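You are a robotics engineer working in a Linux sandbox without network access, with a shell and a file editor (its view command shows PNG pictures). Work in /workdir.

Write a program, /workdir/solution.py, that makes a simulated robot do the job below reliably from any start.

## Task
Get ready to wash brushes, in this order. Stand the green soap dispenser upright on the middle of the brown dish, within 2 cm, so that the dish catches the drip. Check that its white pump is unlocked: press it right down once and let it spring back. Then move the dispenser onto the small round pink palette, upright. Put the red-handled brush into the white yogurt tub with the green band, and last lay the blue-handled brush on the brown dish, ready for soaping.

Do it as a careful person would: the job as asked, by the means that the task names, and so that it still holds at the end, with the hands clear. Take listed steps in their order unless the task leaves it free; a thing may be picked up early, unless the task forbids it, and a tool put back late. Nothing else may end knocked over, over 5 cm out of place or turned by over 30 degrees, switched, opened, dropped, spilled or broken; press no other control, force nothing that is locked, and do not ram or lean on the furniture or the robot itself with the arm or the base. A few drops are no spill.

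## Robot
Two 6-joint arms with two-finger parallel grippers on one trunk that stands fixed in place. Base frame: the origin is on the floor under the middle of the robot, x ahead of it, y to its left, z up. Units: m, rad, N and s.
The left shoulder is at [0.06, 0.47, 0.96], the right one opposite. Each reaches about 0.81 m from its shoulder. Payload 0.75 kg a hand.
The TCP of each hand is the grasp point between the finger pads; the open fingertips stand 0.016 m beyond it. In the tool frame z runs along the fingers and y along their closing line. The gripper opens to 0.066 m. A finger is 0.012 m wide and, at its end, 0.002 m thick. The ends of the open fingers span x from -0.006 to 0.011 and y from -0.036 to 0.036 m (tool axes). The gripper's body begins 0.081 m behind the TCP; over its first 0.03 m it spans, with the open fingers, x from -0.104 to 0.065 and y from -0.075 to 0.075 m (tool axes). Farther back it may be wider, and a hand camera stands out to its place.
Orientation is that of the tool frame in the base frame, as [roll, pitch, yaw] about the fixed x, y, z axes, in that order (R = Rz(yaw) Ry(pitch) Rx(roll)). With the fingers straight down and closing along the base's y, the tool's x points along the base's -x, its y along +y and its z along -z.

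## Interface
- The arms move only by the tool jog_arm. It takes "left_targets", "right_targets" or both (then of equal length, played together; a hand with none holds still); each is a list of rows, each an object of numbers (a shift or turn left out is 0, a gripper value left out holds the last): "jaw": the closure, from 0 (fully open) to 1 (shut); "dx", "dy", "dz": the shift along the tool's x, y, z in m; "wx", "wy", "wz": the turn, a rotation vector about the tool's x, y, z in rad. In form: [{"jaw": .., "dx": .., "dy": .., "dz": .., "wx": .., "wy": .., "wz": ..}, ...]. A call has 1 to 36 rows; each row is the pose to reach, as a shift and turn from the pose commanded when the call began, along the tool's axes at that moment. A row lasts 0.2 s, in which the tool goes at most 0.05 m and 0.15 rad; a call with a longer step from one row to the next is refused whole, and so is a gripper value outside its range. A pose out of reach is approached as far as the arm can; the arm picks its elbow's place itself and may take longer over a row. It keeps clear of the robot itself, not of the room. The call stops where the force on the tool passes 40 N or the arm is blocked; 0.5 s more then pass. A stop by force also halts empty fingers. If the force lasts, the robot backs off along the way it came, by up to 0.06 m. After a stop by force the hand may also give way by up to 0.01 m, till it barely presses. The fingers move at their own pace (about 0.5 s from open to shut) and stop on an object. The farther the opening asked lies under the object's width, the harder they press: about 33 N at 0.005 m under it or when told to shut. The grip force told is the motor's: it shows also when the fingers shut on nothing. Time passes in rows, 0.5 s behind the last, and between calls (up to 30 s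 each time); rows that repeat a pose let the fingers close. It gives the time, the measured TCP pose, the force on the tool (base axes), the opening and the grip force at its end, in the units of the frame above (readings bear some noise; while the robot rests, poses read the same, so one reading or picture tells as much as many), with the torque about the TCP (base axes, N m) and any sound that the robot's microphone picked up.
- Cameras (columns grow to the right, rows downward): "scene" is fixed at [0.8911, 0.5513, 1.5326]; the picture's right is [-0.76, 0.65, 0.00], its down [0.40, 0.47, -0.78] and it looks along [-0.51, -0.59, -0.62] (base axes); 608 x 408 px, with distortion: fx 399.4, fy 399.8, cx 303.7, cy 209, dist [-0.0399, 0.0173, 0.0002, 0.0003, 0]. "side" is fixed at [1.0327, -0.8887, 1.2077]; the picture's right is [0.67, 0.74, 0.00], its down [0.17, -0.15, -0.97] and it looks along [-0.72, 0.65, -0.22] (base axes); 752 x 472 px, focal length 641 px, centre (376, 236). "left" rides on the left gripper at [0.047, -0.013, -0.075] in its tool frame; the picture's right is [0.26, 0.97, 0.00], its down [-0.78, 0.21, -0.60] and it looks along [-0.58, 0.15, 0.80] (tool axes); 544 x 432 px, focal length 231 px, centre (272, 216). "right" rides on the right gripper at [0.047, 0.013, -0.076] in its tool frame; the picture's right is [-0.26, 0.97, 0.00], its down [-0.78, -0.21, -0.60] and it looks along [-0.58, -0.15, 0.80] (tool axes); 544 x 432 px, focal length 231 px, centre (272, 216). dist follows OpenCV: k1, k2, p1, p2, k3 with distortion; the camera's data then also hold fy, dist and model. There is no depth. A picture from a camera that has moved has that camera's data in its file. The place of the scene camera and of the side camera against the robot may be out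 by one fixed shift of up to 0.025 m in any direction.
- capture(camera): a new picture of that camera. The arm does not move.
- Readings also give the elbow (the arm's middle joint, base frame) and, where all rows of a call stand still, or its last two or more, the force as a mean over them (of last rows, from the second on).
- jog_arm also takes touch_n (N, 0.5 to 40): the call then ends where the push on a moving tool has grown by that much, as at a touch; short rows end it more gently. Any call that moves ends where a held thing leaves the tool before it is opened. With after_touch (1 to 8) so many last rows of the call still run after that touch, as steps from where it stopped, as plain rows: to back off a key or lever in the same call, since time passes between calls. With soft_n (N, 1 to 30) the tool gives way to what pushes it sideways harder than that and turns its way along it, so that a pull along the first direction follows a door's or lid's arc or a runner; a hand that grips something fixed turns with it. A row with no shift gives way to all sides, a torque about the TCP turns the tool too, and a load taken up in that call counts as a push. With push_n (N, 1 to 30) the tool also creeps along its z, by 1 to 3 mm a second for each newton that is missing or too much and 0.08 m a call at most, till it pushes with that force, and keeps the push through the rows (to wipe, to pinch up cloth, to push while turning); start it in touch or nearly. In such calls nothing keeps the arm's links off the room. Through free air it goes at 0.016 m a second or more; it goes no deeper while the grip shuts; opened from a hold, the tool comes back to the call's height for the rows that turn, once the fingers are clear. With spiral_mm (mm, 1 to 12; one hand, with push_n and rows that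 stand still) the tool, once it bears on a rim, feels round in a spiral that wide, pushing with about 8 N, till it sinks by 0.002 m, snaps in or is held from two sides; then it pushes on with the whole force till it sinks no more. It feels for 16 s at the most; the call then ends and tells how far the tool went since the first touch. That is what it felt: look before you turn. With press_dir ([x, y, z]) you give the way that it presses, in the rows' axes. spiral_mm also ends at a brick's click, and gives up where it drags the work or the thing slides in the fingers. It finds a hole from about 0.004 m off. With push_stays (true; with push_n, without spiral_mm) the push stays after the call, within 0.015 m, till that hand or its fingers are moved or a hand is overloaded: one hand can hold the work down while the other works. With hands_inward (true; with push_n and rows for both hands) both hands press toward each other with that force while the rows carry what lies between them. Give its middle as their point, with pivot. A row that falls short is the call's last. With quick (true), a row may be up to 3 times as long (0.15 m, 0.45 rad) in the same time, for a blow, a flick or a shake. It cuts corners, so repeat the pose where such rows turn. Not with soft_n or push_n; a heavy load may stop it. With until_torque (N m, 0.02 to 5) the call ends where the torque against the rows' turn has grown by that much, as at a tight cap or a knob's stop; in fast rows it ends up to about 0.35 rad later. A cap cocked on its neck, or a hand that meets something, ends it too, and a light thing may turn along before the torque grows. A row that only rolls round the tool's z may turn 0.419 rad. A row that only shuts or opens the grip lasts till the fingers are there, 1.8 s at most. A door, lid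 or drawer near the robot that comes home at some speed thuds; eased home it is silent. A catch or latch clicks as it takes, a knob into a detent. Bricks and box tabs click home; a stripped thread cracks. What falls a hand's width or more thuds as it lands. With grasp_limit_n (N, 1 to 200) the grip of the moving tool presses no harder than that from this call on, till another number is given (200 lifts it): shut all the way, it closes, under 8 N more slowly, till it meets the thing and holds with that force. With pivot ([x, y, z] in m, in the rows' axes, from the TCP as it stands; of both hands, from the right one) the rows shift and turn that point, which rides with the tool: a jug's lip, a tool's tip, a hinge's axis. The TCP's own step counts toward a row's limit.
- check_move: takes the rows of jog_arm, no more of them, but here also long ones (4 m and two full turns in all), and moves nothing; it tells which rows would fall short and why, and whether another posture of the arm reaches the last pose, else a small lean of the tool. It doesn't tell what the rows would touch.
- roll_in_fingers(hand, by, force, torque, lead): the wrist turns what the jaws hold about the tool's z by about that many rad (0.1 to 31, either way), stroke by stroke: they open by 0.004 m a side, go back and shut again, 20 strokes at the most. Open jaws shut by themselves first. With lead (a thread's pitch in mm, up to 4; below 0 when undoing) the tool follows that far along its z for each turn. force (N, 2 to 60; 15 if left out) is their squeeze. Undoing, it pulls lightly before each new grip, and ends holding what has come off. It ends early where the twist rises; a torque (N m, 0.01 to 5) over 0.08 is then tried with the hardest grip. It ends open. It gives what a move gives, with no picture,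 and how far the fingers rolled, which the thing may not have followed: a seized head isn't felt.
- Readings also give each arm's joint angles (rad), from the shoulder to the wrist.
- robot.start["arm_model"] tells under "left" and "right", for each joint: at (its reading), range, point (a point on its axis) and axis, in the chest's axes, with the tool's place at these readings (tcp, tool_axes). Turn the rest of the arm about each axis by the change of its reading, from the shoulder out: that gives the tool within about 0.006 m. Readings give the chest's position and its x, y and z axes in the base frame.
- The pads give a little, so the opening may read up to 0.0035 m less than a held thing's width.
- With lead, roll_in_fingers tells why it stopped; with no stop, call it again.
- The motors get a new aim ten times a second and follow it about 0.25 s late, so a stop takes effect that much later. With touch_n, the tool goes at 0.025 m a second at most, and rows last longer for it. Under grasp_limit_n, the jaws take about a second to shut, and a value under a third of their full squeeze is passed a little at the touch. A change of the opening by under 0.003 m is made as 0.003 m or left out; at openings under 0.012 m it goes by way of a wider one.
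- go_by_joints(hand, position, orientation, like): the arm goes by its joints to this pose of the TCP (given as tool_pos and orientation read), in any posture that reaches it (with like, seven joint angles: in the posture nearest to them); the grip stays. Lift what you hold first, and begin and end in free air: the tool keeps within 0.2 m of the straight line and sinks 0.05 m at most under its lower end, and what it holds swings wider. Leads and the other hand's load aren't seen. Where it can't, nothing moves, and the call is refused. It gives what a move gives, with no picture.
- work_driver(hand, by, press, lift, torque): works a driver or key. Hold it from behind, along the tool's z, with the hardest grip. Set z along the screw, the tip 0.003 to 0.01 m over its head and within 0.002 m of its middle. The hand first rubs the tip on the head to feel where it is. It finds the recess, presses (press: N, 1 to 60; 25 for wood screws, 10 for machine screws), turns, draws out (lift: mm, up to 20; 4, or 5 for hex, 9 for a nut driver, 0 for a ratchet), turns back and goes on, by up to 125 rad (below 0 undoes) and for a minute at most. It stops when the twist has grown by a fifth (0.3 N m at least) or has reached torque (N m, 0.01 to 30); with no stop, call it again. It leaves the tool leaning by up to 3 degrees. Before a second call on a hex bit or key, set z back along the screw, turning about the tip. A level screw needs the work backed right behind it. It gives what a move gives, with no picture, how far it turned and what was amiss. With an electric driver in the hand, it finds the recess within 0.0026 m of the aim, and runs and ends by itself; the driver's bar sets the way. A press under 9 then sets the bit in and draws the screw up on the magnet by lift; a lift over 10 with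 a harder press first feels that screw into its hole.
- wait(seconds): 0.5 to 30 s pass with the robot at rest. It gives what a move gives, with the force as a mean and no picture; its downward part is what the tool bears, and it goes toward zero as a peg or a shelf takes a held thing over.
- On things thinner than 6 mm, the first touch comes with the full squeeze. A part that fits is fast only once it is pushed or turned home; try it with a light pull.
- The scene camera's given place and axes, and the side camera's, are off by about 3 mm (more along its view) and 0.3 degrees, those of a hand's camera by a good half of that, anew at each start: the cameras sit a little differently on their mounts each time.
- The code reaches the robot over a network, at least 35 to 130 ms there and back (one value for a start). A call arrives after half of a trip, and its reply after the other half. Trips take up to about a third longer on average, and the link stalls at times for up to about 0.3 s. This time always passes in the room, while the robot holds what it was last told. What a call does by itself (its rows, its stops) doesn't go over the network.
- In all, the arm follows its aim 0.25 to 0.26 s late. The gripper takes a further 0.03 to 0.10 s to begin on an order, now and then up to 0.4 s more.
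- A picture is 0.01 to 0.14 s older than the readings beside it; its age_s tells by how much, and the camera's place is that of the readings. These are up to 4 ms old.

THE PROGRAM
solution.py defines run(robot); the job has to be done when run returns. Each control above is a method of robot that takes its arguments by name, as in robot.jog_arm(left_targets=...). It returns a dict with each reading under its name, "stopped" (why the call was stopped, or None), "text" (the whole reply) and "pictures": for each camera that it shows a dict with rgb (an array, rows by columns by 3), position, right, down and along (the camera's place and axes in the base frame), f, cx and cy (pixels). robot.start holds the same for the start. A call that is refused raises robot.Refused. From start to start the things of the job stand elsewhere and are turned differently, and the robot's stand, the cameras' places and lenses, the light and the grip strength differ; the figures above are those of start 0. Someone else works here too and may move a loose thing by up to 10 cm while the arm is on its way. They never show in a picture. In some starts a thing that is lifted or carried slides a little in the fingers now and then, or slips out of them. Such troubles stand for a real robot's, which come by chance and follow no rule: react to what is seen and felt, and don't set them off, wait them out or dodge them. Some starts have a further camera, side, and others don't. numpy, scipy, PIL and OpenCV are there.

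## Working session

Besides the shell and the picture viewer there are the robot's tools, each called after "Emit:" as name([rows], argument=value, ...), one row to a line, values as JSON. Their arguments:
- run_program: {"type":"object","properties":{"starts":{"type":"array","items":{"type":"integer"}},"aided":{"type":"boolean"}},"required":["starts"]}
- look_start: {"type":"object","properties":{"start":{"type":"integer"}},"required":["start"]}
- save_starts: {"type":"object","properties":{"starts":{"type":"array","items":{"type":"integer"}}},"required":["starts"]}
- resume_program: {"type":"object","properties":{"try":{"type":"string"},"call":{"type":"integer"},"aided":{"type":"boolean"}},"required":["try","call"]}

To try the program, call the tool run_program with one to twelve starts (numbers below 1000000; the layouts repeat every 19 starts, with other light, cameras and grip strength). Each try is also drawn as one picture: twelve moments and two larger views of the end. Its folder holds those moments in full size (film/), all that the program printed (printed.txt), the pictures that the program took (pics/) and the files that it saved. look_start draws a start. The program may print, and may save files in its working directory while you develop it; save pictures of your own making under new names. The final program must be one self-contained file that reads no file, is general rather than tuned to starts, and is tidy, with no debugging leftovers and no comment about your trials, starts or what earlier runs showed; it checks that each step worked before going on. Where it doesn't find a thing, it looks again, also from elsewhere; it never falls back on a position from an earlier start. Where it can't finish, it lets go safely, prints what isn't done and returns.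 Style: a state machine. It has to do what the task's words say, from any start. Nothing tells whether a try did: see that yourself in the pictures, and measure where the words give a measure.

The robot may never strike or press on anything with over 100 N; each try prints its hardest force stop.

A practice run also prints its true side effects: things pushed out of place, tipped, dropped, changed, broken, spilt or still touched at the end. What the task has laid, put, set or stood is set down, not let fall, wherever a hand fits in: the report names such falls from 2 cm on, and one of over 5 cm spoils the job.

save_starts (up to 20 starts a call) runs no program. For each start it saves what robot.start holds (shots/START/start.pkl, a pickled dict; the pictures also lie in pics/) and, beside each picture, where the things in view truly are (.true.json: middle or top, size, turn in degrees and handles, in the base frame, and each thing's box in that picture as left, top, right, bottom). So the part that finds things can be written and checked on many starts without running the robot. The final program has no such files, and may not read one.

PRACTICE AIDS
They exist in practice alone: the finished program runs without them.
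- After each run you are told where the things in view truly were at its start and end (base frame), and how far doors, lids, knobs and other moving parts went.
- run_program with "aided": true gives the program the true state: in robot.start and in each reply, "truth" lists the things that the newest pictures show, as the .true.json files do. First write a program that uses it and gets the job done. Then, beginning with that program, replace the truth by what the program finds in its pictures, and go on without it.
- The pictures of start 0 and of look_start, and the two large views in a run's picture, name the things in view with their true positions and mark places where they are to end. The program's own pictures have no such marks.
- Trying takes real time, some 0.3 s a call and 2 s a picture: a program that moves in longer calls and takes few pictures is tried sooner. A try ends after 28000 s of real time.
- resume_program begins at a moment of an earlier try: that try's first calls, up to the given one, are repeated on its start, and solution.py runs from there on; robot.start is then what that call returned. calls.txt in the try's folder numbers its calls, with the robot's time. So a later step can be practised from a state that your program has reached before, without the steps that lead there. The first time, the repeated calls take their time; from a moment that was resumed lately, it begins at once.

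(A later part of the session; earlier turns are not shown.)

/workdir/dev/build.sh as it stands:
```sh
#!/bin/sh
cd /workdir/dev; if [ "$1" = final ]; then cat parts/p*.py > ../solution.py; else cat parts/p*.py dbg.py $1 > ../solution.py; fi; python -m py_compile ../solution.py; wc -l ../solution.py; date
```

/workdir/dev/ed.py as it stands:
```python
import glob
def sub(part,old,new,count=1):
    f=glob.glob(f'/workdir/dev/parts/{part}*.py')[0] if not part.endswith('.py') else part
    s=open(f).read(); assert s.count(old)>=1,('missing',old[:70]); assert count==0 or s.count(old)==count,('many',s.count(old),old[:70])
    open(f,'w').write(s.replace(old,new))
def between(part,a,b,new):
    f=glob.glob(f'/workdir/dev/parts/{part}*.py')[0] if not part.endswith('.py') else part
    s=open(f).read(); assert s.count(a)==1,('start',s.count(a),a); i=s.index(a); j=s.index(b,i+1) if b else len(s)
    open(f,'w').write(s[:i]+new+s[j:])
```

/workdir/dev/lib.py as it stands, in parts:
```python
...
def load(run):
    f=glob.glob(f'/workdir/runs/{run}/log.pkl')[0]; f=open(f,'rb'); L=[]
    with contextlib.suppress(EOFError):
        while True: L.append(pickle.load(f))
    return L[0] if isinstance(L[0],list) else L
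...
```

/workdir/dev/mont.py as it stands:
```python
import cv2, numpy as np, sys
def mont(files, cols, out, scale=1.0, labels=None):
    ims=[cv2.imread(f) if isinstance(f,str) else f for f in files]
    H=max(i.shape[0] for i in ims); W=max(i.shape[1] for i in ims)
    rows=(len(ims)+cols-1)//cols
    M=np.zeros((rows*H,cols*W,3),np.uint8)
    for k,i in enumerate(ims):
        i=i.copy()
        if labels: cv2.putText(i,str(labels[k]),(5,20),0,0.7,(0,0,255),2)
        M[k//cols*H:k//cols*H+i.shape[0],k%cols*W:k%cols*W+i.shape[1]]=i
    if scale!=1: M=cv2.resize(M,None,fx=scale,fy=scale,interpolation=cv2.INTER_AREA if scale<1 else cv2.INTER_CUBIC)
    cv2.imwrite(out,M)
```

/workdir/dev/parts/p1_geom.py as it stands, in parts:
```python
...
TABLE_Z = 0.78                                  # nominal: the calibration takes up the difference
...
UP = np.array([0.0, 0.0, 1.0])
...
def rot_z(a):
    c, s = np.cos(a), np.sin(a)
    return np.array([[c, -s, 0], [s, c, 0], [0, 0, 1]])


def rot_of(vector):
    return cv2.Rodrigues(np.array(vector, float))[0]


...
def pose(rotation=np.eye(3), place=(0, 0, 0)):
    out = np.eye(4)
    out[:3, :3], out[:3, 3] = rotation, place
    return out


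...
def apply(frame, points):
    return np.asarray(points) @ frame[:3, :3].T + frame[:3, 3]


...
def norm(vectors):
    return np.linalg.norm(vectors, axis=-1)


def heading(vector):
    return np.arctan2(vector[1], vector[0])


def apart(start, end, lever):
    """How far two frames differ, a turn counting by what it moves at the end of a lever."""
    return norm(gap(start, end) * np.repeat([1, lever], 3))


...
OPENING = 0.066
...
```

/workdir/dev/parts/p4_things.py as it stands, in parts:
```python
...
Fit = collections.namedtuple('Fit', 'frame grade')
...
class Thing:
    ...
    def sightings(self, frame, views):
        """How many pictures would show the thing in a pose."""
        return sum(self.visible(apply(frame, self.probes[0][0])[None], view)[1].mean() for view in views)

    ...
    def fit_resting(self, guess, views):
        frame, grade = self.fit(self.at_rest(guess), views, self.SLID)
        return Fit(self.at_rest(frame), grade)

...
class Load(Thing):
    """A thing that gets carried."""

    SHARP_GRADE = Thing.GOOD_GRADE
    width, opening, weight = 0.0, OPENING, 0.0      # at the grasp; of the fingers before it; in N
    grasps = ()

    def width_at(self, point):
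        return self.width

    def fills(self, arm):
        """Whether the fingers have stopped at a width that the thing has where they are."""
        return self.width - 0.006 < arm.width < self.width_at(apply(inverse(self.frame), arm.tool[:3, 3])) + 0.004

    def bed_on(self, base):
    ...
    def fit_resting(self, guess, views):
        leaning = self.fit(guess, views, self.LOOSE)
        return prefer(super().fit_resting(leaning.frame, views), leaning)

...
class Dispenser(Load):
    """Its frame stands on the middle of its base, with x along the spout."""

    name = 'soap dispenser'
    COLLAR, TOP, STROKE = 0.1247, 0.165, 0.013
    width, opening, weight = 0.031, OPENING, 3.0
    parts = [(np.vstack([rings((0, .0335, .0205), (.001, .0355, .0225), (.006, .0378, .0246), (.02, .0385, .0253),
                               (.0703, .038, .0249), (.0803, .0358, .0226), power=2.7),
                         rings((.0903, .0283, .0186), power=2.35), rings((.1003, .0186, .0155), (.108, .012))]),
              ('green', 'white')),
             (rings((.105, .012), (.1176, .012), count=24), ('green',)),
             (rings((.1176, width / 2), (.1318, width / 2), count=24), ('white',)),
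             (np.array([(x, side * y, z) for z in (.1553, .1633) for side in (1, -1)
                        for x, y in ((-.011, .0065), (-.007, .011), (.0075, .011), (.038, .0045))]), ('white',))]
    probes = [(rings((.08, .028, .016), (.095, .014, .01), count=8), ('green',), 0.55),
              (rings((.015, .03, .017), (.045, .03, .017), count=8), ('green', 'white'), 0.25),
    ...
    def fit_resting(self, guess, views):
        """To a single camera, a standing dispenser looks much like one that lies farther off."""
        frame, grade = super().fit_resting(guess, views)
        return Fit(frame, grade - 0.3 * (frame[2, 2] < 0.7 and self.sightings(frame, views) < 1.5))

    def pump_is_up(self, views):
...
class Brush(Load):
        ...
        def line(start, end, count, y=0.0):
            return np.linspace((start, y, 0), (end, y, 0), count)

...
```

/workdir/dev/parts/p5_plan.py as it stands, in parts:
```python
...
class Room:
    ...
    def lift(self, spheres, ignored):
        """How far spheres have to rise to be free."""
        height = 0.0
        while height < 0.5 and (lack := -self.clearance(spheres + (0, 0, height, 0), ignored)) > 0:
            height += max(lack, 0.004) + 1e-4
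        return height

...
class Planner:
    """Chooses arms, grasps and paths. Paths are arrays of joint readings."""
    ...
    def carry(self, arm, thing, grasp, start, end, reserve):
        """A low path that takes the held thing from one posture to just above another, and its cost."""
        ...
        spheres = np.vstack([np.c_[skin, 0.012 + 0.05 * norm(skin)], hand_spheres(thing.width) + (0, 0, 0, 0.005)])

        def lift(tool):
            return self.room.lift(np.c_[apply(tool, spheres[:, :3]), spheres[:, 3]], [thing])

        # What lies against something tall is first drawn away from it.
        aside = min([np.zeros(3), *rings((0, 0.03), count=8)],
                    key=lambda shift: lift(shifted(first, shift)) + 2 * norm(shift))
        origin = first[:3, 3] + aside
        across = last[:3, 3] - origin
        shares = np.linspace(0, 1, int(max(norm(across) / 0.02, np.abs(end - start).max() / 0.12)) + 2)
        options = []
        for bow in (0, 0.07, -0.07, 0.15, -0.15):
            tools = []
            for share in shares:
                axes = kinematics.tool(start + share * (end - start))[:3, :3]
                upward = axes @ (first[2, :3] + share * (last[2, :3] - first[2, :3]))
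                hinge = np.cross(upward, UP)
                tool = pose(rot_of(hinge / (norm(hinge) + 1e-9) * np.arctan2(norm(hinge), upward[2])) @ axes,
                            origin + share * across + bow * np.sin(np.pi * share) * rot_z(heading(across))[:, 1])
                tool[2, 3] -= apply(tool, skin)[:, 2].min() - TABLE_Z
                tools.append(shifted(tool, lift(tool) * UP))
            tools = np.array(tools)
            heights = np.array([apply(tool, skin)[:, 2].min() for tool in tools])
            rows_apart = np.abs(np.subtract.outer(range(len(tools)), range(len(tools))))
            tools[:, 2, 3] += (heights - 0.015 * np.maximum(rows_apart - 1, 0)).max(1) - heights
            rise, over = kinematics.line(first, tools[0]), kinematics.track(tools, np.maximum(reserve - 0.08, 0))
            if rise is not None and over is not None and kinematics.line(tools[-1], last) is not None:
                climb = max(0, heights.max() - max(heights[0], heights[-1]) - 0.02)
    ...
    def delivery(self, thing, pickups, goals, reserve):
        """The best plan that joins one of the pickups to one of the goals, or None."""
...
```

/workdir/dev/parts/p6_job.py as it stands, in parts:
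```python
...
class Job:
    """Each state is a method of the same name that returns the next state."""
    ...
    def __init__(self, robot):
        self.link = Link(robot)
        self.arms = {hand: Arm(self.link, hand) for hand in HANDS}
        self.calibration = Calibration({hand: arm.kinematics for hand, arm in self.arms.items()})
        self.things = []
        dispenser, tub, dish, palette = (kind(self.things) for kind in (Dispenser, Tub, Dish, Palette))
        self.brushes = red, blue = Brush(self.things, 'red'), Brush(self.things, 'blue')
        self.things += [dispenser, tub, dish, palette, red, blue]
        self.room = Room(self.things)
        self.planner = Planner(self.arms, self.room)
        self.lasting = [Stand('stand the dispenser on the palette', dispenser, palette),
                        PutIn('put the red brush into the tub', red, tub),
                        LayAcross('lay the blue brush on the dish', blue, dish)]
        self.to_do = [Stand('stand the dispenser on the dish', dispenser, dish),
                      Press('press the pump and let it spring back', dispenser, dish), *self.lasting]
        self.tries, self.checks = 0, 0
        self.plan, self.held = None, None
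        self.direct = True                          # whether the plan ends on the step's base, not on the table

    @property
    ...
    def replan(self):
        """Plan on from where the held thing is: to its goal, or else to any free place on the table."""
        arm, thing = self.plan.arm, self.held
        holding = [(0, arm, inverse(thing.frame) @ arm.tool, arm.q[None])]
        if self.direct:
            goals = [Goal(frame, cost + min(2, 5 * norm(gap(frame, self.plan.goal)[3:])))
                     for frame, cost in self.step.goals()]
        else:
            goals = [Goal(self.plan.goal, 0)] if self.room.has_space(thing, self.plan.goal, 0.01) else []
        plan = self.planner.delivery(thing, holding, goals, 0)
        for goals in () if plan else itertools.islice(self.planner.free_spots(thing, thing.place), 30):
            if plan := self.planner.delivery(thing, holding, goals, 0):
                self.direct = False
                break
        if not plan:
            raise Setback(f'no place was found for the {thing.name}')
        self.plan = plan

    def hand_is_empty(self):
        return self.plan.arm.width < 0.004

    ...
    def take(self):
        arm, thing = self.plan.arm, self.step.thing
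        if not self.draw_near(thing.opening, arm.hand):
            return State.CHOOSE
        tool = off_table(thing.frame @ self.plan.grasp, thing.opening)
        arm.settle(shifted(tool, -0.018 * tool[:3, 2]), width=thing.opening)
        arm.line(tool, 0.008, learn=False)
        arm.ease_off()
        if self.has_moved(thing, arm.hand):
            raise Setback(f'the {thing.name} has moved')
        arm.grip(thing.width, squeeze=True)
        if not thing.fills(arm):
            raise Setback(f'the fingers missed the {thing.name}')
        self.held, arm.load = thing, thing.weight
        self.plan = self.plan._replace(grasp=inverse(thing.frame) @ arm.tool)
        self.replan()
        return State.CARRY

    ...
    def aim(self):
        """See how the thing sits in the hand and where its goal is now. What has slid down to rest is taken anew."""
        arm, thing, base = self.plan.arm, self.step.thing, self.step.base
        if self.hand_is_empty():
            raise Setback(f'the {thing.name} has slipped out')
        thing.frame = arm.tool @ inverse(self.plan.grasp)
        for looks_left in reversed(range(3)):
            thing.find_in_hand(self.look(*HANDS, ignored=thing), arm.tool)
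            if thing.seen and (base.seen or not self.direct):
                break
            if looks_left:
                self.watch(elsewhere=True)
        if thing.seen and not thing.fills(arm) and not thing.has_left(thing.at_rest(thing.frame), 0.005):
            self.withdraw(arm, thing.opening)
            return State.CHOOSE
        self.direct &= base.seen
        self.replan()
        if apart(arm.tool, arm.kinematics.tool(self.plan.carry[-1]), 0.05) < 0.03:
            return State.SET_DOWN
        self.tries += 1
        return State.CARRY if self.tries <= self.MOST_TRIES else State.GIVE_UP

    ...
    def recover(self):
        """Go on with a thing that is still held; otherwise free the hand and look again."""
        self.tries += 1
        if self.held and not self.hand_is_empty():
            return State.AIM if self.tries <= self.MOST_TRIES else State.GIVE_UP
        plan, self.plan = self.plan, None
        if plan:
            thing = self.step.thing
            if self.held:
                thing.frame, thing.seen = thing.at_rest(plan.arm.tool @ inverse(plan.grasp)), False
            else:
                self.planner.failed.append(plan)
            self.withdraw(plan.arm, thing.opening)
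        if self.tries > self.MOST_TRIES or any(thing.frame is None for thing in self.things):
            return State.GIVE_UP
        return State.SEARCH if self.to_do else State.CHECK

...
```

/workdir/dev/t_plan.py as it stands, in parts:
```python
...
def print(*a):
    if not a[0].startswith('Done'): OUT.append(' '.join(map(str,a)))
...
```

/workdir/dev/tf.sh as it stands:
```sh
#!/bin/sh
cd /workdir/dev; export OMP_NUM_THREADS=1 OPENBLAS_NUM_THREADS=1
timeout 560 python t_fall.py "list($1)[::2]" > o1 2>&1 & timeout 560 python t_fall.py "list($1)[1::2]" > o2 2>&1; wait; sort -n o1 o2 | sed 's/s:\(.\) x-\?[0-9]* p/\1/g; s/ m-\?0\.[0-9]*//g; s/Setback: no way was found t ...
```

Emit:
run_program(starts=[44], aided=true)

```text
start 44: the program ran to its end; ended at 257 s after 150 calls; force stops 0; side effects: none; picture: runs/018_start44/film.png
truly, at the start (base frame, m): soap dispenser middle [0.478, -0.219, 0.848], turned 90.0 degrees; glazed dish middle [0.605, -0.046, 0.793], turned 19.0 degrees; soap dispenser pump middle [0.478, -0.229, 0.938], slid to -0.0 (shut 0.0, open 0.013); round palette middle [0.364, -0.216, 0.786], turned -98.0 degrees; wash brush middle [0.474, 0.157, 0.786], turned 88.0 degrees; yogurt tub middle [0.643, 0.163, 0.844], turned 91.0 degrees; glaze brush middle [0.331, 0.194, 0.786], turned -108.0 degrees
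truly, at the end (base frame, m): soap dispenser middle [0.365, -0.216, 0.861], turned 89.0 degrees; glazed dish middle [0.605, -0.046, 0.793], turned 19.0 degrees; soap dispenser pump middle [0.365, -0.226, 0.95], slid to -0.0 (shut 0.0, open 0.013); round palette middle [0.364, -0.216, 0.786], turned -98.0 degrees; wash brush middle [0.642, 0.139, 0.877], turned 90.0 degrees; yogurt tub middle [0.643, 0.163, 0.844], turned 91.0 degrees; glaze brush middle [0.607, -0.048, 0.811], turned -49.0 degrees; string spool middle [0.36, 0.45, 0.818], turned 90.0 degrees; twine offcut middle [0.46, 0.454, 0.782]
truly, parts that move: soap dispenser pump slides from 0 (shut) to 13 (open) mm: -0 at the start, -0 to 13 on the way, -0 at the end; stickered laptop lid turns from 0 (shut) to 135 (open) degrees: 107 at the start, 107 to 107 on the way, 107 at the end
```

```bash
cd /workdir/dev; python sm.py 018; grep -n "TRUE\|plan\|in hand\|PRINT" ../runs/018_start44/notes.txt | cut -c1-190 | head -50
```

```text
018_start44 Rtcas|Rpi|Rtcas|Ltcas|Ltcas|k wall=371,232MB so0.70 yo0.84 br0.94 pi0.81 re0.68 bl0.90
    32:blue~0.46 73:yogurtERR9@0.93
15:17   plan right grasp (0.0 0.0 124.7) [ 0.24  0.91 -0.34] goal (606.5 -43.9 787.0) [ 0.88  0.67  1.75 -1.63  1.08  2.34] [ 0.78  1.02  1.02 -1.7   0.55  1.9 ]
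34:30     TRUE soap dispenser [0.603, -0.044, 0.896] 120.0 1 [0.827, 0.965] None
41:32   in hand moved (-1.6 0.4 -0.8 -11.4 -6.0 -0.4)
47:37     TRUE soap dispenser [0.605, -0.047, 0.855] 120.0 0 [0.786, 0.923] None
58:43 PRINT Done: stand the dispenser on the dish.
60:43   plan right grasp (-3.2 -11.9 178.0) [ 0.24  0.91 -0.34] goal (606.8 -45.4 787.0) [ 0.8   0.88  1.05 -1.5   0.54  1.68] [ 0.8   0.88  1.05 -1.5   0.54  1.68]
95:69 PRINT Done: press the pump and let it spring back.
97:69   plan right grasp (0.0 0.0 124.7) [ 0.24  0.91 -0.34] goal (366.7 -215.2 792.0) [ 0.78  1.02  1.03 -1.73  0.53  1.93] [ 1.16  0.51  2.   -1.47  1.24  2.43]
114:80     TRUE soap dispenser [0.362, -0.217, 0.876] 89.0 2 [0.806, 0.946] None
121:82   in hand moved (0.8 -0.7 -1.9 -12.6 -40.9 10.3)
127:87     TRUE soap dispenser [0.365, -0.216, 0.861] 89.0 0 [0.792, 0.929] None
138:93 PRINT Done: stand the dispenser on the palette.
140:93   plan left grasp (-67.3 -0.0 12.9) [-0.21  0.   -0.98] goal (644.1 144.0 879.1) [-0.68  1.01  1.   -0.23  0.99  1.  ] [-0.72  1.1   1.18  2.37  1.05 -2.12]
157:105     TRUE wash brush [0.643, 0.142, 1.021] 90.0 90 [0.926, 1.117] None
164:107   in hand moved (1.5 -3.0 5.9 -4.3 -1.9 -3.6)
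171:113     TRUE wash brush [0.642, 0.143, 0.878] 89.0 90 [0.784, 0.973] None
175:117     TRUE wash brush [0.642, 0.139, 0.877] 90.0 90 [0.784, 0.97] None
183:119 PRINT Done: put the red brush into the tub.
185:119   plan left grasp (-96.7 0.0 14.4) [ 0.56  0.   -0.83] goal (607.1 -44.7 811.0) [-0.22  0.64  1.86 -0.79  0.91  2.31] [-0.78  1.04  0.94  0.07  0.55 -0.18]
202:132     TRUE glaze brush [0.604, -0.046, 0.837] -48.0 0 [0.831, 0.843] None
209:134   in hand moved (-0.6 -0.4 0.4 -10.9 -11.1 -4.1)
215:139     TRUE glaze brush [0.606, -0.048, 0.813] -49.0 0 [0.807, 0.819] None
226:145 PRINT Done: lay the blue brush on the dish.
```

```bash
cd /workdir/dev; sed -n 78,84p ../runs/017_start44/calls.txt | cut -c1-160; cat > res.py <<'E'

# test: go on after a fall, knowing where the dish was
_init=Job.__init__
def _resume(self,robot):
    _init(self,robot); self.to_do=self.to_do[2:]; self.things[2].frame=pose(place=(.6066,-.0424,TABLE_Z))
Job.__init__=_resume
E
./build.sh res.py
```

```text
78 135.1 s jog_arm
79 139.4 s jog_arm
80 142.8 s jog_arm
81 143.7 s go_by_joints
82 146.1 s jog_arm
83 149.3 s jog_arm
84 153.5 s jog_arm
1903 ../solution.py
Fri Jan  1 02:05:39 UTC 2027
```

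Emit:
resume_program(try="017_start44", call=82, aided=true)

```text
start 44: the program crashed; ended at 146 s after 0 calls; force stops 0; side effects: hand soap tipped; hand soap was dropped, not set down; soap dispenser was let fall 6 cm into its place; picture: runs/019_start44/film.png
truly, at the start (base frame, m): soap dispenser middle [0.478, -0.219, 0.848], turned 90.0 degrees; glazed dish middle [0.605, -0.046, 0.793], turned 19.0 degrees; soap dispenser pump middle [0.478, -0.229, 0.938], slid to -0.0 (shut 0.0, open 0.013); round palette middle [0.364, -0.216, 0.786], turned -98.0 degrees; wash brush middle [0.474, 0.157, 0.786], turned 88.0 degrees; yogurt tub middle [0.643, 0.163, 0.844], turned 91.0 degrees; glaze brush middle [0.331, 0.194, 0.786], turned -108.0 degrees
truly, at the end (base frame, m): soap dispenser middle [0.614, -0.025, 0.818], turned 155.0 degrees; glazed dish middle [0.605, -0.047, 0.793], turned 20.0 degrees; soap dispenser pump middle [0.661, 0.052, 0.823], slid to -0.0 (shut 0.0, open 0.013); round palette middle [0.364, -0.216, 0.786], turned -98.0 degrees; wash brush middle [0.474, 0.157, 0.786], turned 88.0 degrees; yogurt tub middle [0.643, 0.163, 0.844], turned 91.0 degrees; glaze brush middle [0.331, 0.194, 0.786], turned -108.0 degrees; wicker basket middle [0.848, 0.046, 0.83], turned 90.0 degrees
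truly, parts that move: soap dispenser pump slides from 0 (shut) to 13 (open) mm: -0 at the start, -0 to 13 on the way, -0 at the end; stickered laptop lid turns from 0 (shut) to 135 (open) degrees: 107 at the start, 107 to 107 on the way, 107 at the end
Traceback (most recent call last):
  File "solution.py", line 1896, in run
    try: _run(robot)
         ~~~~^^^^^^^
  File "solution.py", line 1837, in run
    Job(robot).run()
    ~~~~~~~~~~~~~~^^
  File "solution.py", line 1526, in run
    state = getattr(self, state.name.lower())()
  File "solution.py", line 1864, in g
    r=f(self,*a,**k)
  File "solution.py", line 1640, in calibrate
    views = [self.view(camera, self.link.robot.start['pictures'][camera]) for camera in ('scene', *HANDS)]
                               ~~~~~~~~~~~~~~~~~~~~~~~~~~~~~~~~~^^^^^^^^
KeyError: 'scene'
```

```bash
cd /workdir/dev; python - <<'E'
from ed import *
sub('p6',"self.link.robot.start['pictures'][camera])","self.link.robot.start['pictures'].get(camera))")
E
./build.sh res.py
```

```text
1903 ../solution.py
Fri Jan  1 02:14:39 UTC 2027
```

Emit:
resume_program(try="017_start44", call=82, aided=true)

```text
start 44: the program ran to its end; ended at 265 s after 87 calls; force stops 1, the hardest at 40 N; side effects: hand soap tipped; hand soap was dropped, not set down; soap dispenser was let fall 3 cm into its place; picture: runs/020_start44/film.png
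truly, at the start (base frame, m): soap dispenser middle [0.478, -0.219, 0.848], turned 90.0 degrees; glazed dish middle [0.605, -0.046, 0.793], turned 19.0 degrees; soap dispenser pump middle [0.478, -0.229, 0.938], slid to -0.0 (shut 0.0, open 0.013); round palette middle [0.364, -0.216, 0.786], turned -98.0 degrees; wash brush middle [0.474, 0.157, 0.786], turned 88.0 degrees; yogurt tub middle [0.643, 0.163, 0.844], turned 91.0 degrees; glaze brush middle [0.331, 0.194, 0.786], turned -108.0 degrees
truly, at the end (base frame, m): soap dispenser middle [0.435, -0.337, 0.804], turned 38.0 degrees; glazed dish middle [0.586, -0.079, 0.793], turned 15.0 degrees; soap dispenser pump middle [0.483, -0.414, 0.803], slid to -0.0 (shut 0.0, open 0.013); round palette middle [0.355, -0.175, 0.786], turned -103.0 degrees; wash brush middle [0.474, 0.157, 0.786], turned 88.0 degrees; yogurt tub middle [0.643, 0.163, 0.844], turned 91.0 degrees; glaze brush middle [0.331, 0.194, 0.786], turned -108.0 degrees; string spool middle [0.36, 0.45, 0.818], turned 90.0 degrees; twine offcut middle [0.46, 0.454, 0.782]
truly, parts that move: soap dispenser pump slides from 0 (shut) to 13 (open) mm: -0 at the start, -0 to -0 on the way, -0 at the end; stickered laptop lid turns from 0 (shut) to 135 (open) degrees: 107 at the start, 107 to 107 on the way, 107 at the end
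19 Setback: no way was found to move the soap dispenser.
41 Setback: the left arm has no straight way.
44 Setback: the left arm has no straight way.
47 Setback: the left arm has no straight way.
50 Setback: the left arm has no straight way.
53 Setback: the left arm has no straight way.
56 Setback: the left arm has no straight way.
59 Setback: the left arm has no straight way.
62 Setback: the left arm has no straight way.
65 Setback: the left arm has no straight way.
68 Setback: the left arm has no straight way.
71 Setback: the left arm has no straight way.
74 Setback: the left arm has no straight way.
77 Setback: the left arm has no straight way.
80 Setback: the left arm has no straight way.
87 Not done: stand the dispenser on the palette.
87 Not done: put the red brush into the tub.
87 Not done: lay the blue brush on the dish.
```

View /workdir/runs/020_start44/film.png

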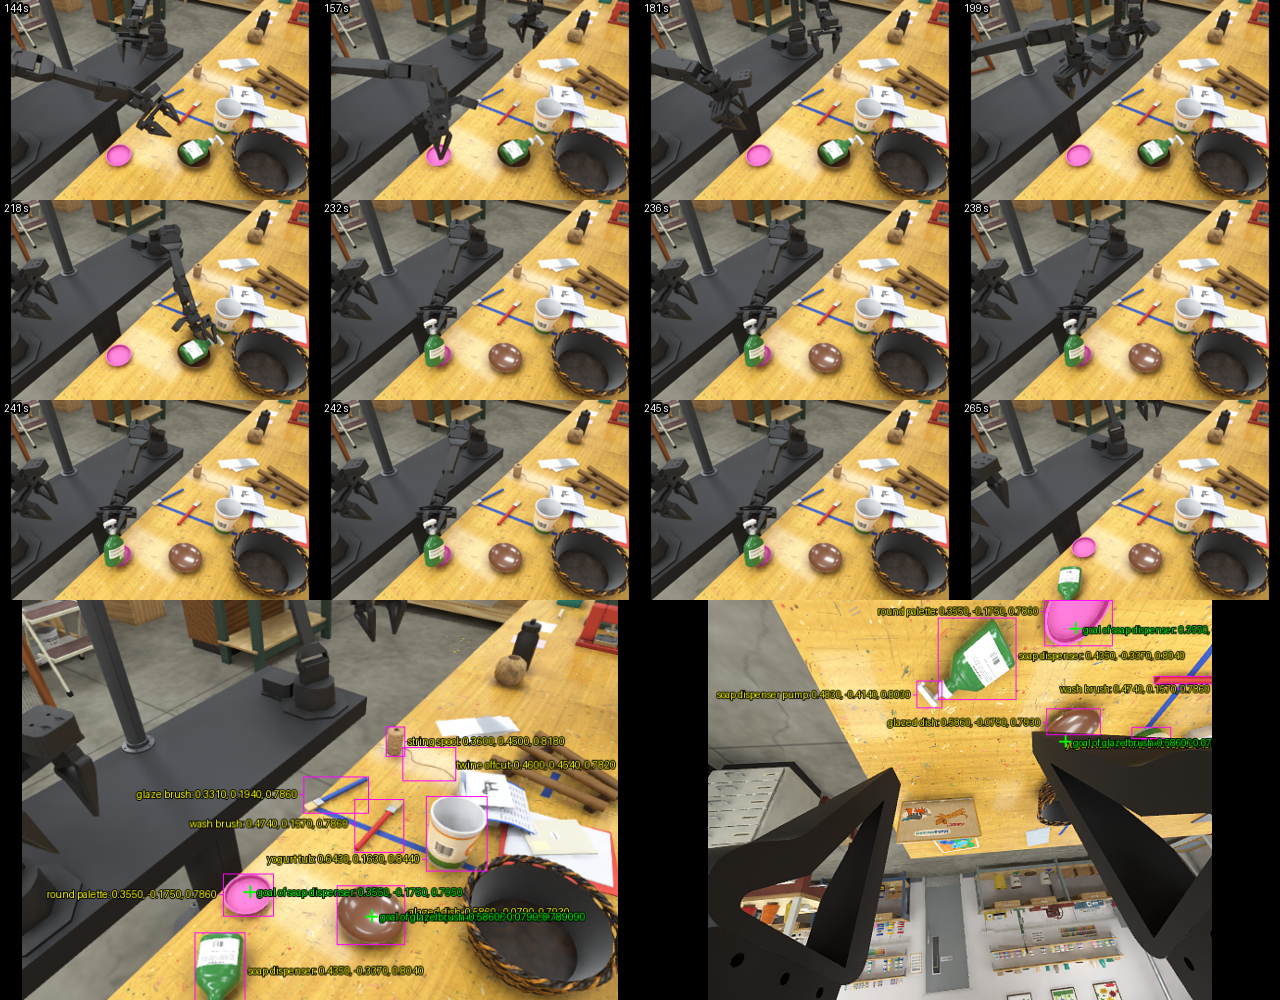

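```bash
cd /workdir/dev; ./build.sh final; awk '$1>=17 && $1<=47' ../runs/020_start44/notes.txt | grep -v "find \(red\|blue\|yogurt\)" | cut -c1-210
```

```text
1837 ../solution.py
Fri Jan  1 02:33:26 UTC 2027
19   find soap dispenser 0.94  (617.0 -24.9 805.0) yaw -26 tilt 90.0 err (3.0 0.1 -13.0) tyaw 155.0 ttilt 87
19   find brown dish 0.70  (606.6 -42.4 793.0) yaw 0 tilt 0.0 err (1.6 4.6 0.0) tyaw 20.0 ttilt 0
19   find pink palette 1.12  (366.6 -216.1 786.0) yaw 5 tilt 0.0 err (2.6 -0.1 0.0) tyaw -98.0 ttilt 0
19 STATE CHOOSE t=178 cpu=22 wall=74
19 PRINT Setback: no way was found to move the soap dispenser.
19 STATE RECOVER t=178 cpu=22 wall=74
19 STATE SEARCH t=178 cpu=22 wall=74
20     move r (362.3 -159.8 1080.4) miss (2.3 0.2 0.4 0.7 -4.0 -0.2) F [-13.7, -15.2, -12.1] load 0.0 w 0.0659
21     move l (360.1 160.2 1081.0) miss (0.1 0.2 1.0 -0.5 -1.8 0.7) F [-13.2, 15.0, -11.1] load 0.0 w 0.0659
24   find soap dispenser 1.06  (616.2 -24.4 817.2) yaw -25 tilt 86.6 err (2.2 0.6 -0.8) tyaw 155.0 ttilt 87
24   find brown dish 0.75  (606.6 -42.4 793.0) yaw 0 tilt 0.0 err (1.6 4.6 0.0) tyaw 20.0 ttilt 0
24   find pink palette 1.13  (366.5 -216.5 786.0) yaw 2 tilt 0.0 err (2.5 -0.5 0.0) tyaw -98.0 ttilt 0
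24 STATE CHOOSE t=199 cpu=24 wall=101
24   plan left grasp (0.0 0.0 124.7) [0.87 0.5  0.  ] goal (366.5 -216.5 792.0) [-0.72  1.25  0.79  1.32  0.27  0.12] [-1.21  1.24  0.83  2.58  0.53  0.46]
24 STATE TAKE t=199 cpu=25 wall=102
25     move r (238.7 -325.7 1063.0) miss (0.1 -1.9 -1.9 0.2 4.2 -2.7) F [5.5, 6.8, 9.1] load 0.0 w 0.0659
27     move l (582.6 51.7 855.8) miss (-1.1 1.3 1.1 -1.9 1.0 -5.9) F [1.0, -0.4, 4.1] load 0.0 w 0.0659
29   find soap dispenser 0.99  (616.2 -24.4 817.8) yaw -25 tilt 86.4 err (2.2 0.6 -0.2) tyaw 155.0 ttilt 87
29   find brown dish 0.86  (606.6 -42.4 793.0) yaw 0 tilt 0.0 err (1.6 4.6 0.0) tyaw 20.0 ttilt 0
29   find pink palette 0.98  (366.0 -216.1 786.0) yaw 3 tilt 0.0 err (2.0 -0.1 0.0) tyaw -98.0 ttilt 0
30     move l (624.6 32.2 830.6) miss (-0.7 -0.3 0.3 -1.5 2.2 -7.2) F [-13.8, 11.3, 9.2] load 0.0 w 0.0659
31     move l (639.1 26.3 820.3) miss (-0.5 -0.2 -1.1 4.1 0.9 -5.9) F [-13.3, 13.8, 10.2] load 0.0 w 0.0659
33   find soap dispenser 0.92  (616.8 -24.8 818.6) yaw -24 tilt 86.5 err (2.8 0.2 0.6) tyaw 155.0 ttilt 87
34     grip l 0.0276 29.8 (640.4 26.6 821.0) [-0.72  1.26  0.77  1.22  0.29  0.23]
34 STATE CARRY t=222 cpu=26 wall=133
35    TEXT stops so far: 1, the hardest at 40 N
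35    TEXT stopped in row 5 (left hand): the force on the tool passed its limit at 40 N (the readings are from after the stop); the commanded pose is now the measured one
38     move l (366.6 -215.4 937.9) miss (0.1 1.4 2.1 -2.3 6.9 3.3) F [-10.6, 26.1, 4.0] load 3.0 w 0.027
38 STATE AIM t=232 cpu=26 wall=148
39     TRUE soap dispenser [0.377, -0.233, 0.883] 89.0 26 [0.802, 0.965] None
39     TRUE glazed dish [0.586, -0.079, 0.793] 15.0 0 [0.78, 0.806] None
41   find brown dish 0.99  (587.9 -78.6 793.0) yaw -11 tilt 0.0 err (1.9 0.4 0.0) tyaw 15.0 ttilt 0
41   find pink palette 0.88  (366.0 -216.1 786.0) yaw 3 tilt 0.0 err (2.0 -0.1 0.0) tyaw -98.0 ttilt 0
41   find soap dispenser 0.93  (378.8 -233.5 884.1) yaw -90 tilt 26.4 err (1.8 -0.5 1.1) tyaw 89.0 ttilt 26
41   in hand moved (30.8 -43.6 10.0 -372.3 -276.3 -40.3)
41 STATE SET_DOWN t=232 cpu=28 wall=152
41 PRINT Setback: the left arm has no straight way.
41 STATE RECOVER t=232 cpu=28 wall=152
41 STATE AIM t=232 cpu=28 wall=152
44   find brown dish 0.94  (588.2 -78.6 793.0) yaw -9 tilt 0.0 err (2.2 0.4 0.0) tyaw 15.0 ttilt 0
44   find pink palette 0.97  (366.6 -215.9 786.0) yaw 5 tilt 0.0 err (2.6 0.1 0.0) tyaw -98.0 ttilt 0
44   find soap dispenser 0.93  (378.8 -233.8 884.3) yaw -91 tilt 26.2 err (1.8 0.2 0.3) tyaw 89.0 ttilt 26
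44   in hand moved (-0.3 -0.2 0.1 4.6 -0.6 -13.8)
44 STATE SET_DOWN t=232 cpu=28 wall=157
44 PRINT Setback: the left arm has no straight way.
44 STATE RECOVER t=232 cpu=28 wall=157
44 STATE AIM t=232 cpu=28 wall=157
47   find brown dish 0.93  (588.1 -78.5 793.0) yaw -7 tilt 0.0 err (2.1 0.5 0.0) tyaw 15.0 ttilt 0
47   find pink palette 0.99  (366.6 -215.9 786.0) yaw 5 tilt 0.0 err (2.6 0.1 0.0) tyaw -98.0 ttilt 0
47   find soap dispenser 0.91  (378.8 -233.9 884.4) yaw -91 tilt 26.2 err (2.8 0.1 0.4) tyaw 89.0 ttilt 26
47   in hand moved (-0.0 -0.1 0.1 1.8 -1.3 -5.8)
47 STATE SET_DOWN t=232 cpu=29 wall=161
47 PRINT Setback: the left arm has no straight way.
47 STATE RECOVER t=232 cpu=29 wall=161
47 STATE AIM t=232 cpu=29 wall=161
```

```bash
cd /workdir/dev; cat > x2.py <<'E'
from ed import *
between('p5','        origin = first[:3, 3] + aside\n','                tool[2, 3] -= apply','''        # What is heavy would sag in the fingers, so it is stood up over its foot before it travels.
        anchor = hold[:3, 3] if thing.weight else np.zeros(3)
        origin = apply(first, anchor) + aside
        across = apply(last, anchor) - origin
        shares = np.linspace(0, 1, int(max(norm(across) / 0.02, np.abs(end - start).max() / 0.12)) + 2)
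        stages = [(share, share) for share in shares]
        if thing.weight:
            tilts = np.linspace(0, 1, int(norm(last[2, :3] - first[2, :3]) / 0.1), endpoint=False)
            stages = [(0, tilt) for tilt in tilts] + [(share, 1) for share in shares]
        options = []
        for bow in (0, 0.07, -0.07, 0.15, -0.15):
            tools = []
            for share, tilt in stages:
                axes = kinematics.tool(start + share * (end - start))[:3, :3]
                upward = axes @ (first[2, :3] + tilt * (last[2, :3] - first[2, :3]))
                hinge = np.cross(upward, UP)
                axes = rot_of(hinge / (norm(hinge) + 1e-9) * np.arctan2(norm(hinge), upward[2])) @ axes
                place = origin + share * across + bow * np.sin(np.pi * share) * rot_z(heading(across))[:, 1]
                tool = pose(axes, place - axes @ anchor)
''')
sub('p4','''        """To a single camera, a standing dispenser looks much like one that lies farther off."""
        frame, grade = super().fit_resting(guess, views)
        return Fit(frame, grade - 0.3 * (frame[2, 2] < 0.7 and self.sightings(frame, views) < 1.5))
''','''        """One that lies may lie on anything. To a single camera, it looks much like one that stands nearer."""
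        fit = super().fit_resting(guess, views)
        if fit.frame[2, 2] > 0.7:
            return fit
        frame, grade = self.fit(fit.frame, views, self.LOOSE)
        return Fit(frame, grade - 0.3 * (self.sightings(frame, views) < 1.5))
''')
sub('p6','''        self.plan, self.held = None, None
''','''        self.plan, self.held = None, None
        self.reserve = 0.0                          # joint range asked of the holding arm; grows with each setback
''')
sub('p6','self.planner.delivery(thing, holding, goals, 0)','self.planner.delivery(thing, holding, goals, self.reserve)',2)
sub('p6','''        self.held, arm.load = thing, thing.weight
''','''        self.held, self.reserve, arm.load = thing, 0.0, thing.weight
''')
sub('p6','''        if apart(arm.tool, arm.kinematics.tool(self.plan.carry[-1]), 0.05) < 0.03:
''','''        above = arm.kinematics.tool(self.plan.carry[-1])
        if apart(arm.tool, above, 0.05) < 0.03 and arm.kinematics.line(arm.tool, above) is not None:
''')
sub('p6','''        if self.held and not self.hand_is_empty():
''','''        if self.held and not self.hand_is_empty():
            self.reserve = min(self.reserve + Planner.SCANT, Planner.FAIR)
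''')
E
python x2.py; ./tf.sh "range(76)" > /tmp/tf.out; grep -c ok /tmp/tf.out; grep "FAIL\|Setb" /tmp/tf.out | cut -c1-150; wc -l /tmp/tf.out; sort -k4 -n -r /tmp/tf.out | head -4 | cut -c1-120
```

```text
2
0 k0 FAIL 0s [ 0.68 -0.02  0.82] 13 NOWAY.
1 k0 FAIL 556s [0.65 0.05 0.82] 69 NOWAY.
3 k0 FAIL 0s [ 0.67 -0.04  0.82] 39 NOWAY.
5 k0 FAIL 1s [0.64 0.11 0.82] 58 NOWAY.
6 k0 FAIL 0s [ 0.68 -0.02  0.82] 21 NOWAY.
7 /tmp/tf.out
1 k0 FAIL 556s [0.65 0.05 0.82] 69 NOWAY.
2 k0 ok 180s [ 0.62 -0.04  0.82] 67 R47>49 h48 | R75>-0 h48 | P:R p30 | R20>20 h48
4 k0 ok 71s [0.45 0.02 0.82] 154 L60>57 h48 | R65>20 h48 | P:R p30 | R20>20 h48
5 k0 FAIL 1s [0.64 0.11 0.82] 58 NOWAY.
```

```bash
cd /workdir/dev; for d in ../runs/016* ../runs/01[0-2]*; do awk -v d=$d '/find soap/ && /tilt [6-9][0-9]\./ && !/UNSEEN/ {ly=1} /plan / && ly {p=$0} /grip/ && ly {g=$0} /in hand/ && ly {print d; print substr(p,1,170); print g; print; ly=0}' $d/notes.txt; done; python - <<'E'
exec(open('lib.py').read())
L=load('020_start44')
for i in range(34,39):
    n,k,r=L[i]; print(i,n,len(k.get('left_targets',[])),r['left_tool_pos'],r['left_ft_force'],r['left_grip_width'],r['left_joint angles'])
E
```

```text
../runs/016_start11
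40   plan right grasp (0.0 0.0 124.7) [ 0.26 -0.97  0.  ] goal (484.4 -7.3 787.0) [ 0.77  0.39  2.12 -0.4   0.73 -2.69] [ 0.61  1.    1.36  2.2   1.04 -2.58]
51     grip r 0.029 32.9 (297.3 -309.8 803.9) [ 0.77  0.4   2.12 -0.4   0.73 -2.68]
57   in hand moved (12.3 55.9 10.5 466.4 -105.0 -22.0)
../runs/016_start11
125   plan right grasp (0.0 0.0 124.7) [-0.26 -0.97  0.  ] goal (516.9 -193.4 792.0) [ 0.82  1.15  0.64 -0.07  1.1  -0.74] [ 0.17  0.98  1.39  1.69  1.46 -2.42]
134     grip r 0.029 33.0 (490.5 -21.2 828.1) [ 0.82  1.13  0.67 -0.05  1.08 -0.76]
138   in hand moved (0.2 49.8 8.6 425.4 15.9 -5.0)
../runs/016_start15
35   plan right grasp (0.0 0.0 124.7) [-0.28  0.76  0.59] goal (580.0 -160.0 805.0) [0.61 1.2  0.76 0.01 0.43 0.55] [ 0.59  1.16  0.84 -0.74  1.3   2.54]
44     grip r 0.0296 32.9 (633.7 -80.6 810.1) [ 0.61  1.19  0.76 -0.03  0.44  0.59]
49   in hand moved (8.5 0.1 -17.7 -130.5 -1.4 -45.9)
../runs/016_start15
58   plan right grasp (0.0 0.0 124.7) [-0.25  0.95 -0.17] goal (409.6 -21.1 787.0) [0.33 0.89 1.24 0.12 0.68 1.82] [ 1.26  0.94  1.33 -1.65  1.19  2.29]
68     grip r 0.0298 32.8 (581.8 -284.3 806.3) [0.33 0.89 1.23 0.12 0.68 1.81]
73   in hand moved (45.8 0.5 8.5 0.2 -395.7 -2.6)
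../runs/016_start16
35   plan right grasp (0.0 0.0 124.7) [-0.26  0.97  0.  ] goal (424.4 -3.4 787.0) [0.4  1.07 0.87 0.01 0.95 1.32] [ 1.23  1.05  1.26 -1.89  1.28  2.3 ]
44     grip r 0.0286 32.9 (609.1 -230.4 803.8) [0.41 1.08 0.86 0.01 0.95 1.32]
49   in hand moved (47.0 3.6 7.9 19.9 -388.2 -9.2)
../runs/016_start2
40   plan right grasp (0.0 0.0 124.7) [ 0.   -0.94 -0.34] goal (587.3 -116.1 787.0) [0.12 0.73 1.53 0.52 0.81 1.6 ] [ 0.31  1.02  1.04  1.5   0.99 -1.88]
50     grip r 0.0302 22.0 (504.4 -341.9 806.0) [0.12 0.74 1.52 0.52 0.81 1.58]
56   in hand moved (1.4 21.4 2.2 171.5 -28.3 6.6)
../runs/016_start8
36   plan right grasp (0.0 0.0 124.7) [-0.33  0.92  0.21] goal (421.5 46.5 787.0) [ 0.61  1.11  0.82 -0.05  0.79  1.12] [ 1.19  1.11  1.3  -2.36  1.24  2.63]
45     grip r 0.0302 32.4 (584.8 -112.3 809.3) [ 0.61  1.1   0.82 -0.04  0.79  1.12]
50   in hand moved (65.1 27.9 21.1 227.8 -560.8 -23.3)
34 jog_arm 8 [0.6382, 0.0329, 0.819] [-10.9, 10.6, 9.1] 0.0276 [0.721, 1.061, 0.0, 0.97, -1.23, 0.286, -0.227]
35 jog_arm 23 [0.6317, 0.0332, 0.8378] [-14.0, 13.3, 7.2] 0.0274 [0.728, 1.005, 0.0, 1.002, -1.094, 0.312, -0.403]
36 go_by_joints 0 [0.6326, 0.0338, 0.8375] [-14.2, 15.2, 5.6] 0.0274 [0.728, 1.007, 0.0, 1.0, -1.096, 0.316, -0.4]
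37 jog_arm 23 [0.4141, -0.167, 0.9342] [-10.3, 21.0, 4.7] 0.027 [1.166, 0.913, 0.0, 1.124, -2.232, 0.494, -0.593]
38 jog_arm 5 [0.3713, -0.208, 0.9315] [-10.6, 26.1, 4.0] 0.027 [1.215, 0.998, 0.0, 1.038, -2.536, 0.511, -0.504]
```

```bash
cd /workdir/dev; cat > x2.py <<'E'
from ed import *
between('p5','        # What is heavy would sag in the fingers','                tool[2, 3] -= apply','''        origin = first[:3, 3] + aside
        across = last[:3, 3] - origin
        shares = np.linspace(0, 1, int(max(norm(across) / 0.02, np.abs(end - start).max() / 0.12)) + 2)
        options = []
        for bow in (0, 0.07, -0.07, 0.15, -0.15):
            tools = []
            for share in shares:
                axes = kinematics.tool(start + share * (end - start))[:3, :3]
                upward = axes @ (first[2, :3] + share * (last[2, :3] - first[2, :3]))
                hinge = np.cross(upward, UP)
                tool = pose(rot_of(hinge / (norm(hinge) + 1e-9) * np.arctan2(norm(hinge), upward[2])) @ axes,
                            origin + share * across + bow * np.sin(np.pi * share) * rot_z(heading(across))[:, 1])
''')
sub('p5','''            return self.room.lift(np.c_[apply(tool, spheres[:, :3]), spheres[:, 3]], [thing])
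''','''            places = apply(tool, spheres[:, :3])
            places[:len(skin), 2] -= thing.droop * norm((tool @ hold)[:2, 2]) * norm(skin)
            return self.room.lift(np.c_[places, spheres[:, 3]], [thing])
''')
sub('p4','''    grasps = ()
''','''    droop = 0.0                                     # how far it turns in the fingers when lifted on its side
    grasps = ()
''')
sub('p4','''    width, opening, weight = 0.031, OPENING, 3.0
''','''    width, opening, weight = 0.031, OPENING, 3.0
    droop = 0.5
''')
E
python x2.py; ./tf.sh "range(76)" > /tmp/tf.out; grep -c ok /tmp/tf.out; grep "FAIL\|Setb" /tmp/tf.out | cut -c1-150; wc -l /tmp/tf.out; sort -k4 -n -r /tmp/tf.out | head -4 | cut -c1-120; ./build.sh res.py
```

```text
68
0 k0 FAIL 0s [ 0.68 -0.02  0.82] 13 NOWAY.
3 k0 FAIL 0s [ 0.67 -0.04  0.82] 39 NOWAY.
5 k0 FAIL 0s [0.64 0.11 0.82] 58 NOWAY.
6 k0 FAIL 0s [ 0.68 -0.02  0.82] 21 NOWAY.
13 k0 FAIL 0s [ 0.67 -0.    0.82] 34 NOWAY.
17 k0 FAIL 0s [0.64 0.02 0.82] 24 NOWAY.
23 k1 FAIL 0s [ 0.71 -0.12  0.8 ] -22 NOWAY.
37 k1 FAIL 0s [ 0.73 -0.1   0.8 ] -2 NOWAY.
76 /tmp/tf.out
9 k0 ok 72s [0.52 0.05 0.82] 50 L60>0 h108 | R20>20 h47
2 k0 ok 31s [ 0.62 -0.04  0.82] 67 R47>49 h111 | R70>20 h108 | P:R p30 | R20>20 h47
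29 k1 ok 21s [ 0.46 -0.17  0.8 ] -126 R70>70 h76 | R72>10 h76 | P:L p20 | R10>10 h47
34 k1 ok 17s [ 0.62 -0.07  0.8 ] 3 R49>49 h93 | R72>10 h94 | P:R p30 | R20>20 h47
1913 ../solution.py
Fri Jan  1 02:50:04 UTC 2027
```

Emit:
resume_program(try="017_start44", call=82, aided=true)

```text
start 44: the program ran to its end; ended at 352 s after 115 calls; force stops 2, the hardest at 40 N; side effects: none; picture: runs/021_start44/film.png
truly, at the start (base frame, m): soap dispenser middle [0.478, -0.219, 0.848], turned 90.0 degrees; glazed dish middle [0.605, -0.046, 0.793], turned 19.0 degrees; soap dispenser pump middle [0.478, -0.229, 0.938], slid to -0.0 (shut 0.0, open 0.013); round palette middle [0.364, -0.216, 0.786], turned -98.0 degrees; wash brush middle [0.474, 0.157, 0.786], turned 88.0 degrees; yogurt tub middle [0.643, 0.163, 0.844], turned 91.0 degrees; glaze brush middle [0.331, 0.194, 0.786], turned -108.0 degrees
truly, at the end (base frame, m): soap dispenser middle [0.364, -0.216, 0.861], turned 88.0 degrees; glazed dish middle [0.606, -0.048, 0.793], turned 22.0 degrees; soap dispenser pump middle [0.364, -0.226, 0.95], slid to -0.0 (shut 0.0, open 0.013); round palette middle [0.364, -0.216, 0.786], turned -98.0 degrees; wash brush middle [0.643, 0.14, 0.876], turned 89.0 degrees; yogurt tub middle [0.643, 0.163, 0.844], turned 90.0 degrees; glaze brush middle [0.607, -0.048, 0.811], turned -48.0 degrees; string spool middle [0.36, 0.45, 0.818], turned 90.0 degrees; twine offcut middle [0.46, 0.454, 0.782]; card set middle [0.64, 0.388, 0.819], turned 108.0 degrees; card set middle [0.645, 0.386, 0.822], turned 120.0 degrees; card set middle [0.649, 0.387, 0.825], turned 112.0 degrees; card set middle [0.655, 0.383, 0.828], turned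 117.0 degrees
truly, parts that move: soap dispenser pump slides from 0 (shut) to 13 (open) mm: -0 at the start, -0 to -0 on the way, -0 at the end; stickered laptop lid turns from 0 (shut) to 135 (open) degrees: 107 at the start, 107 to 107 on the way, 107 at the end
```

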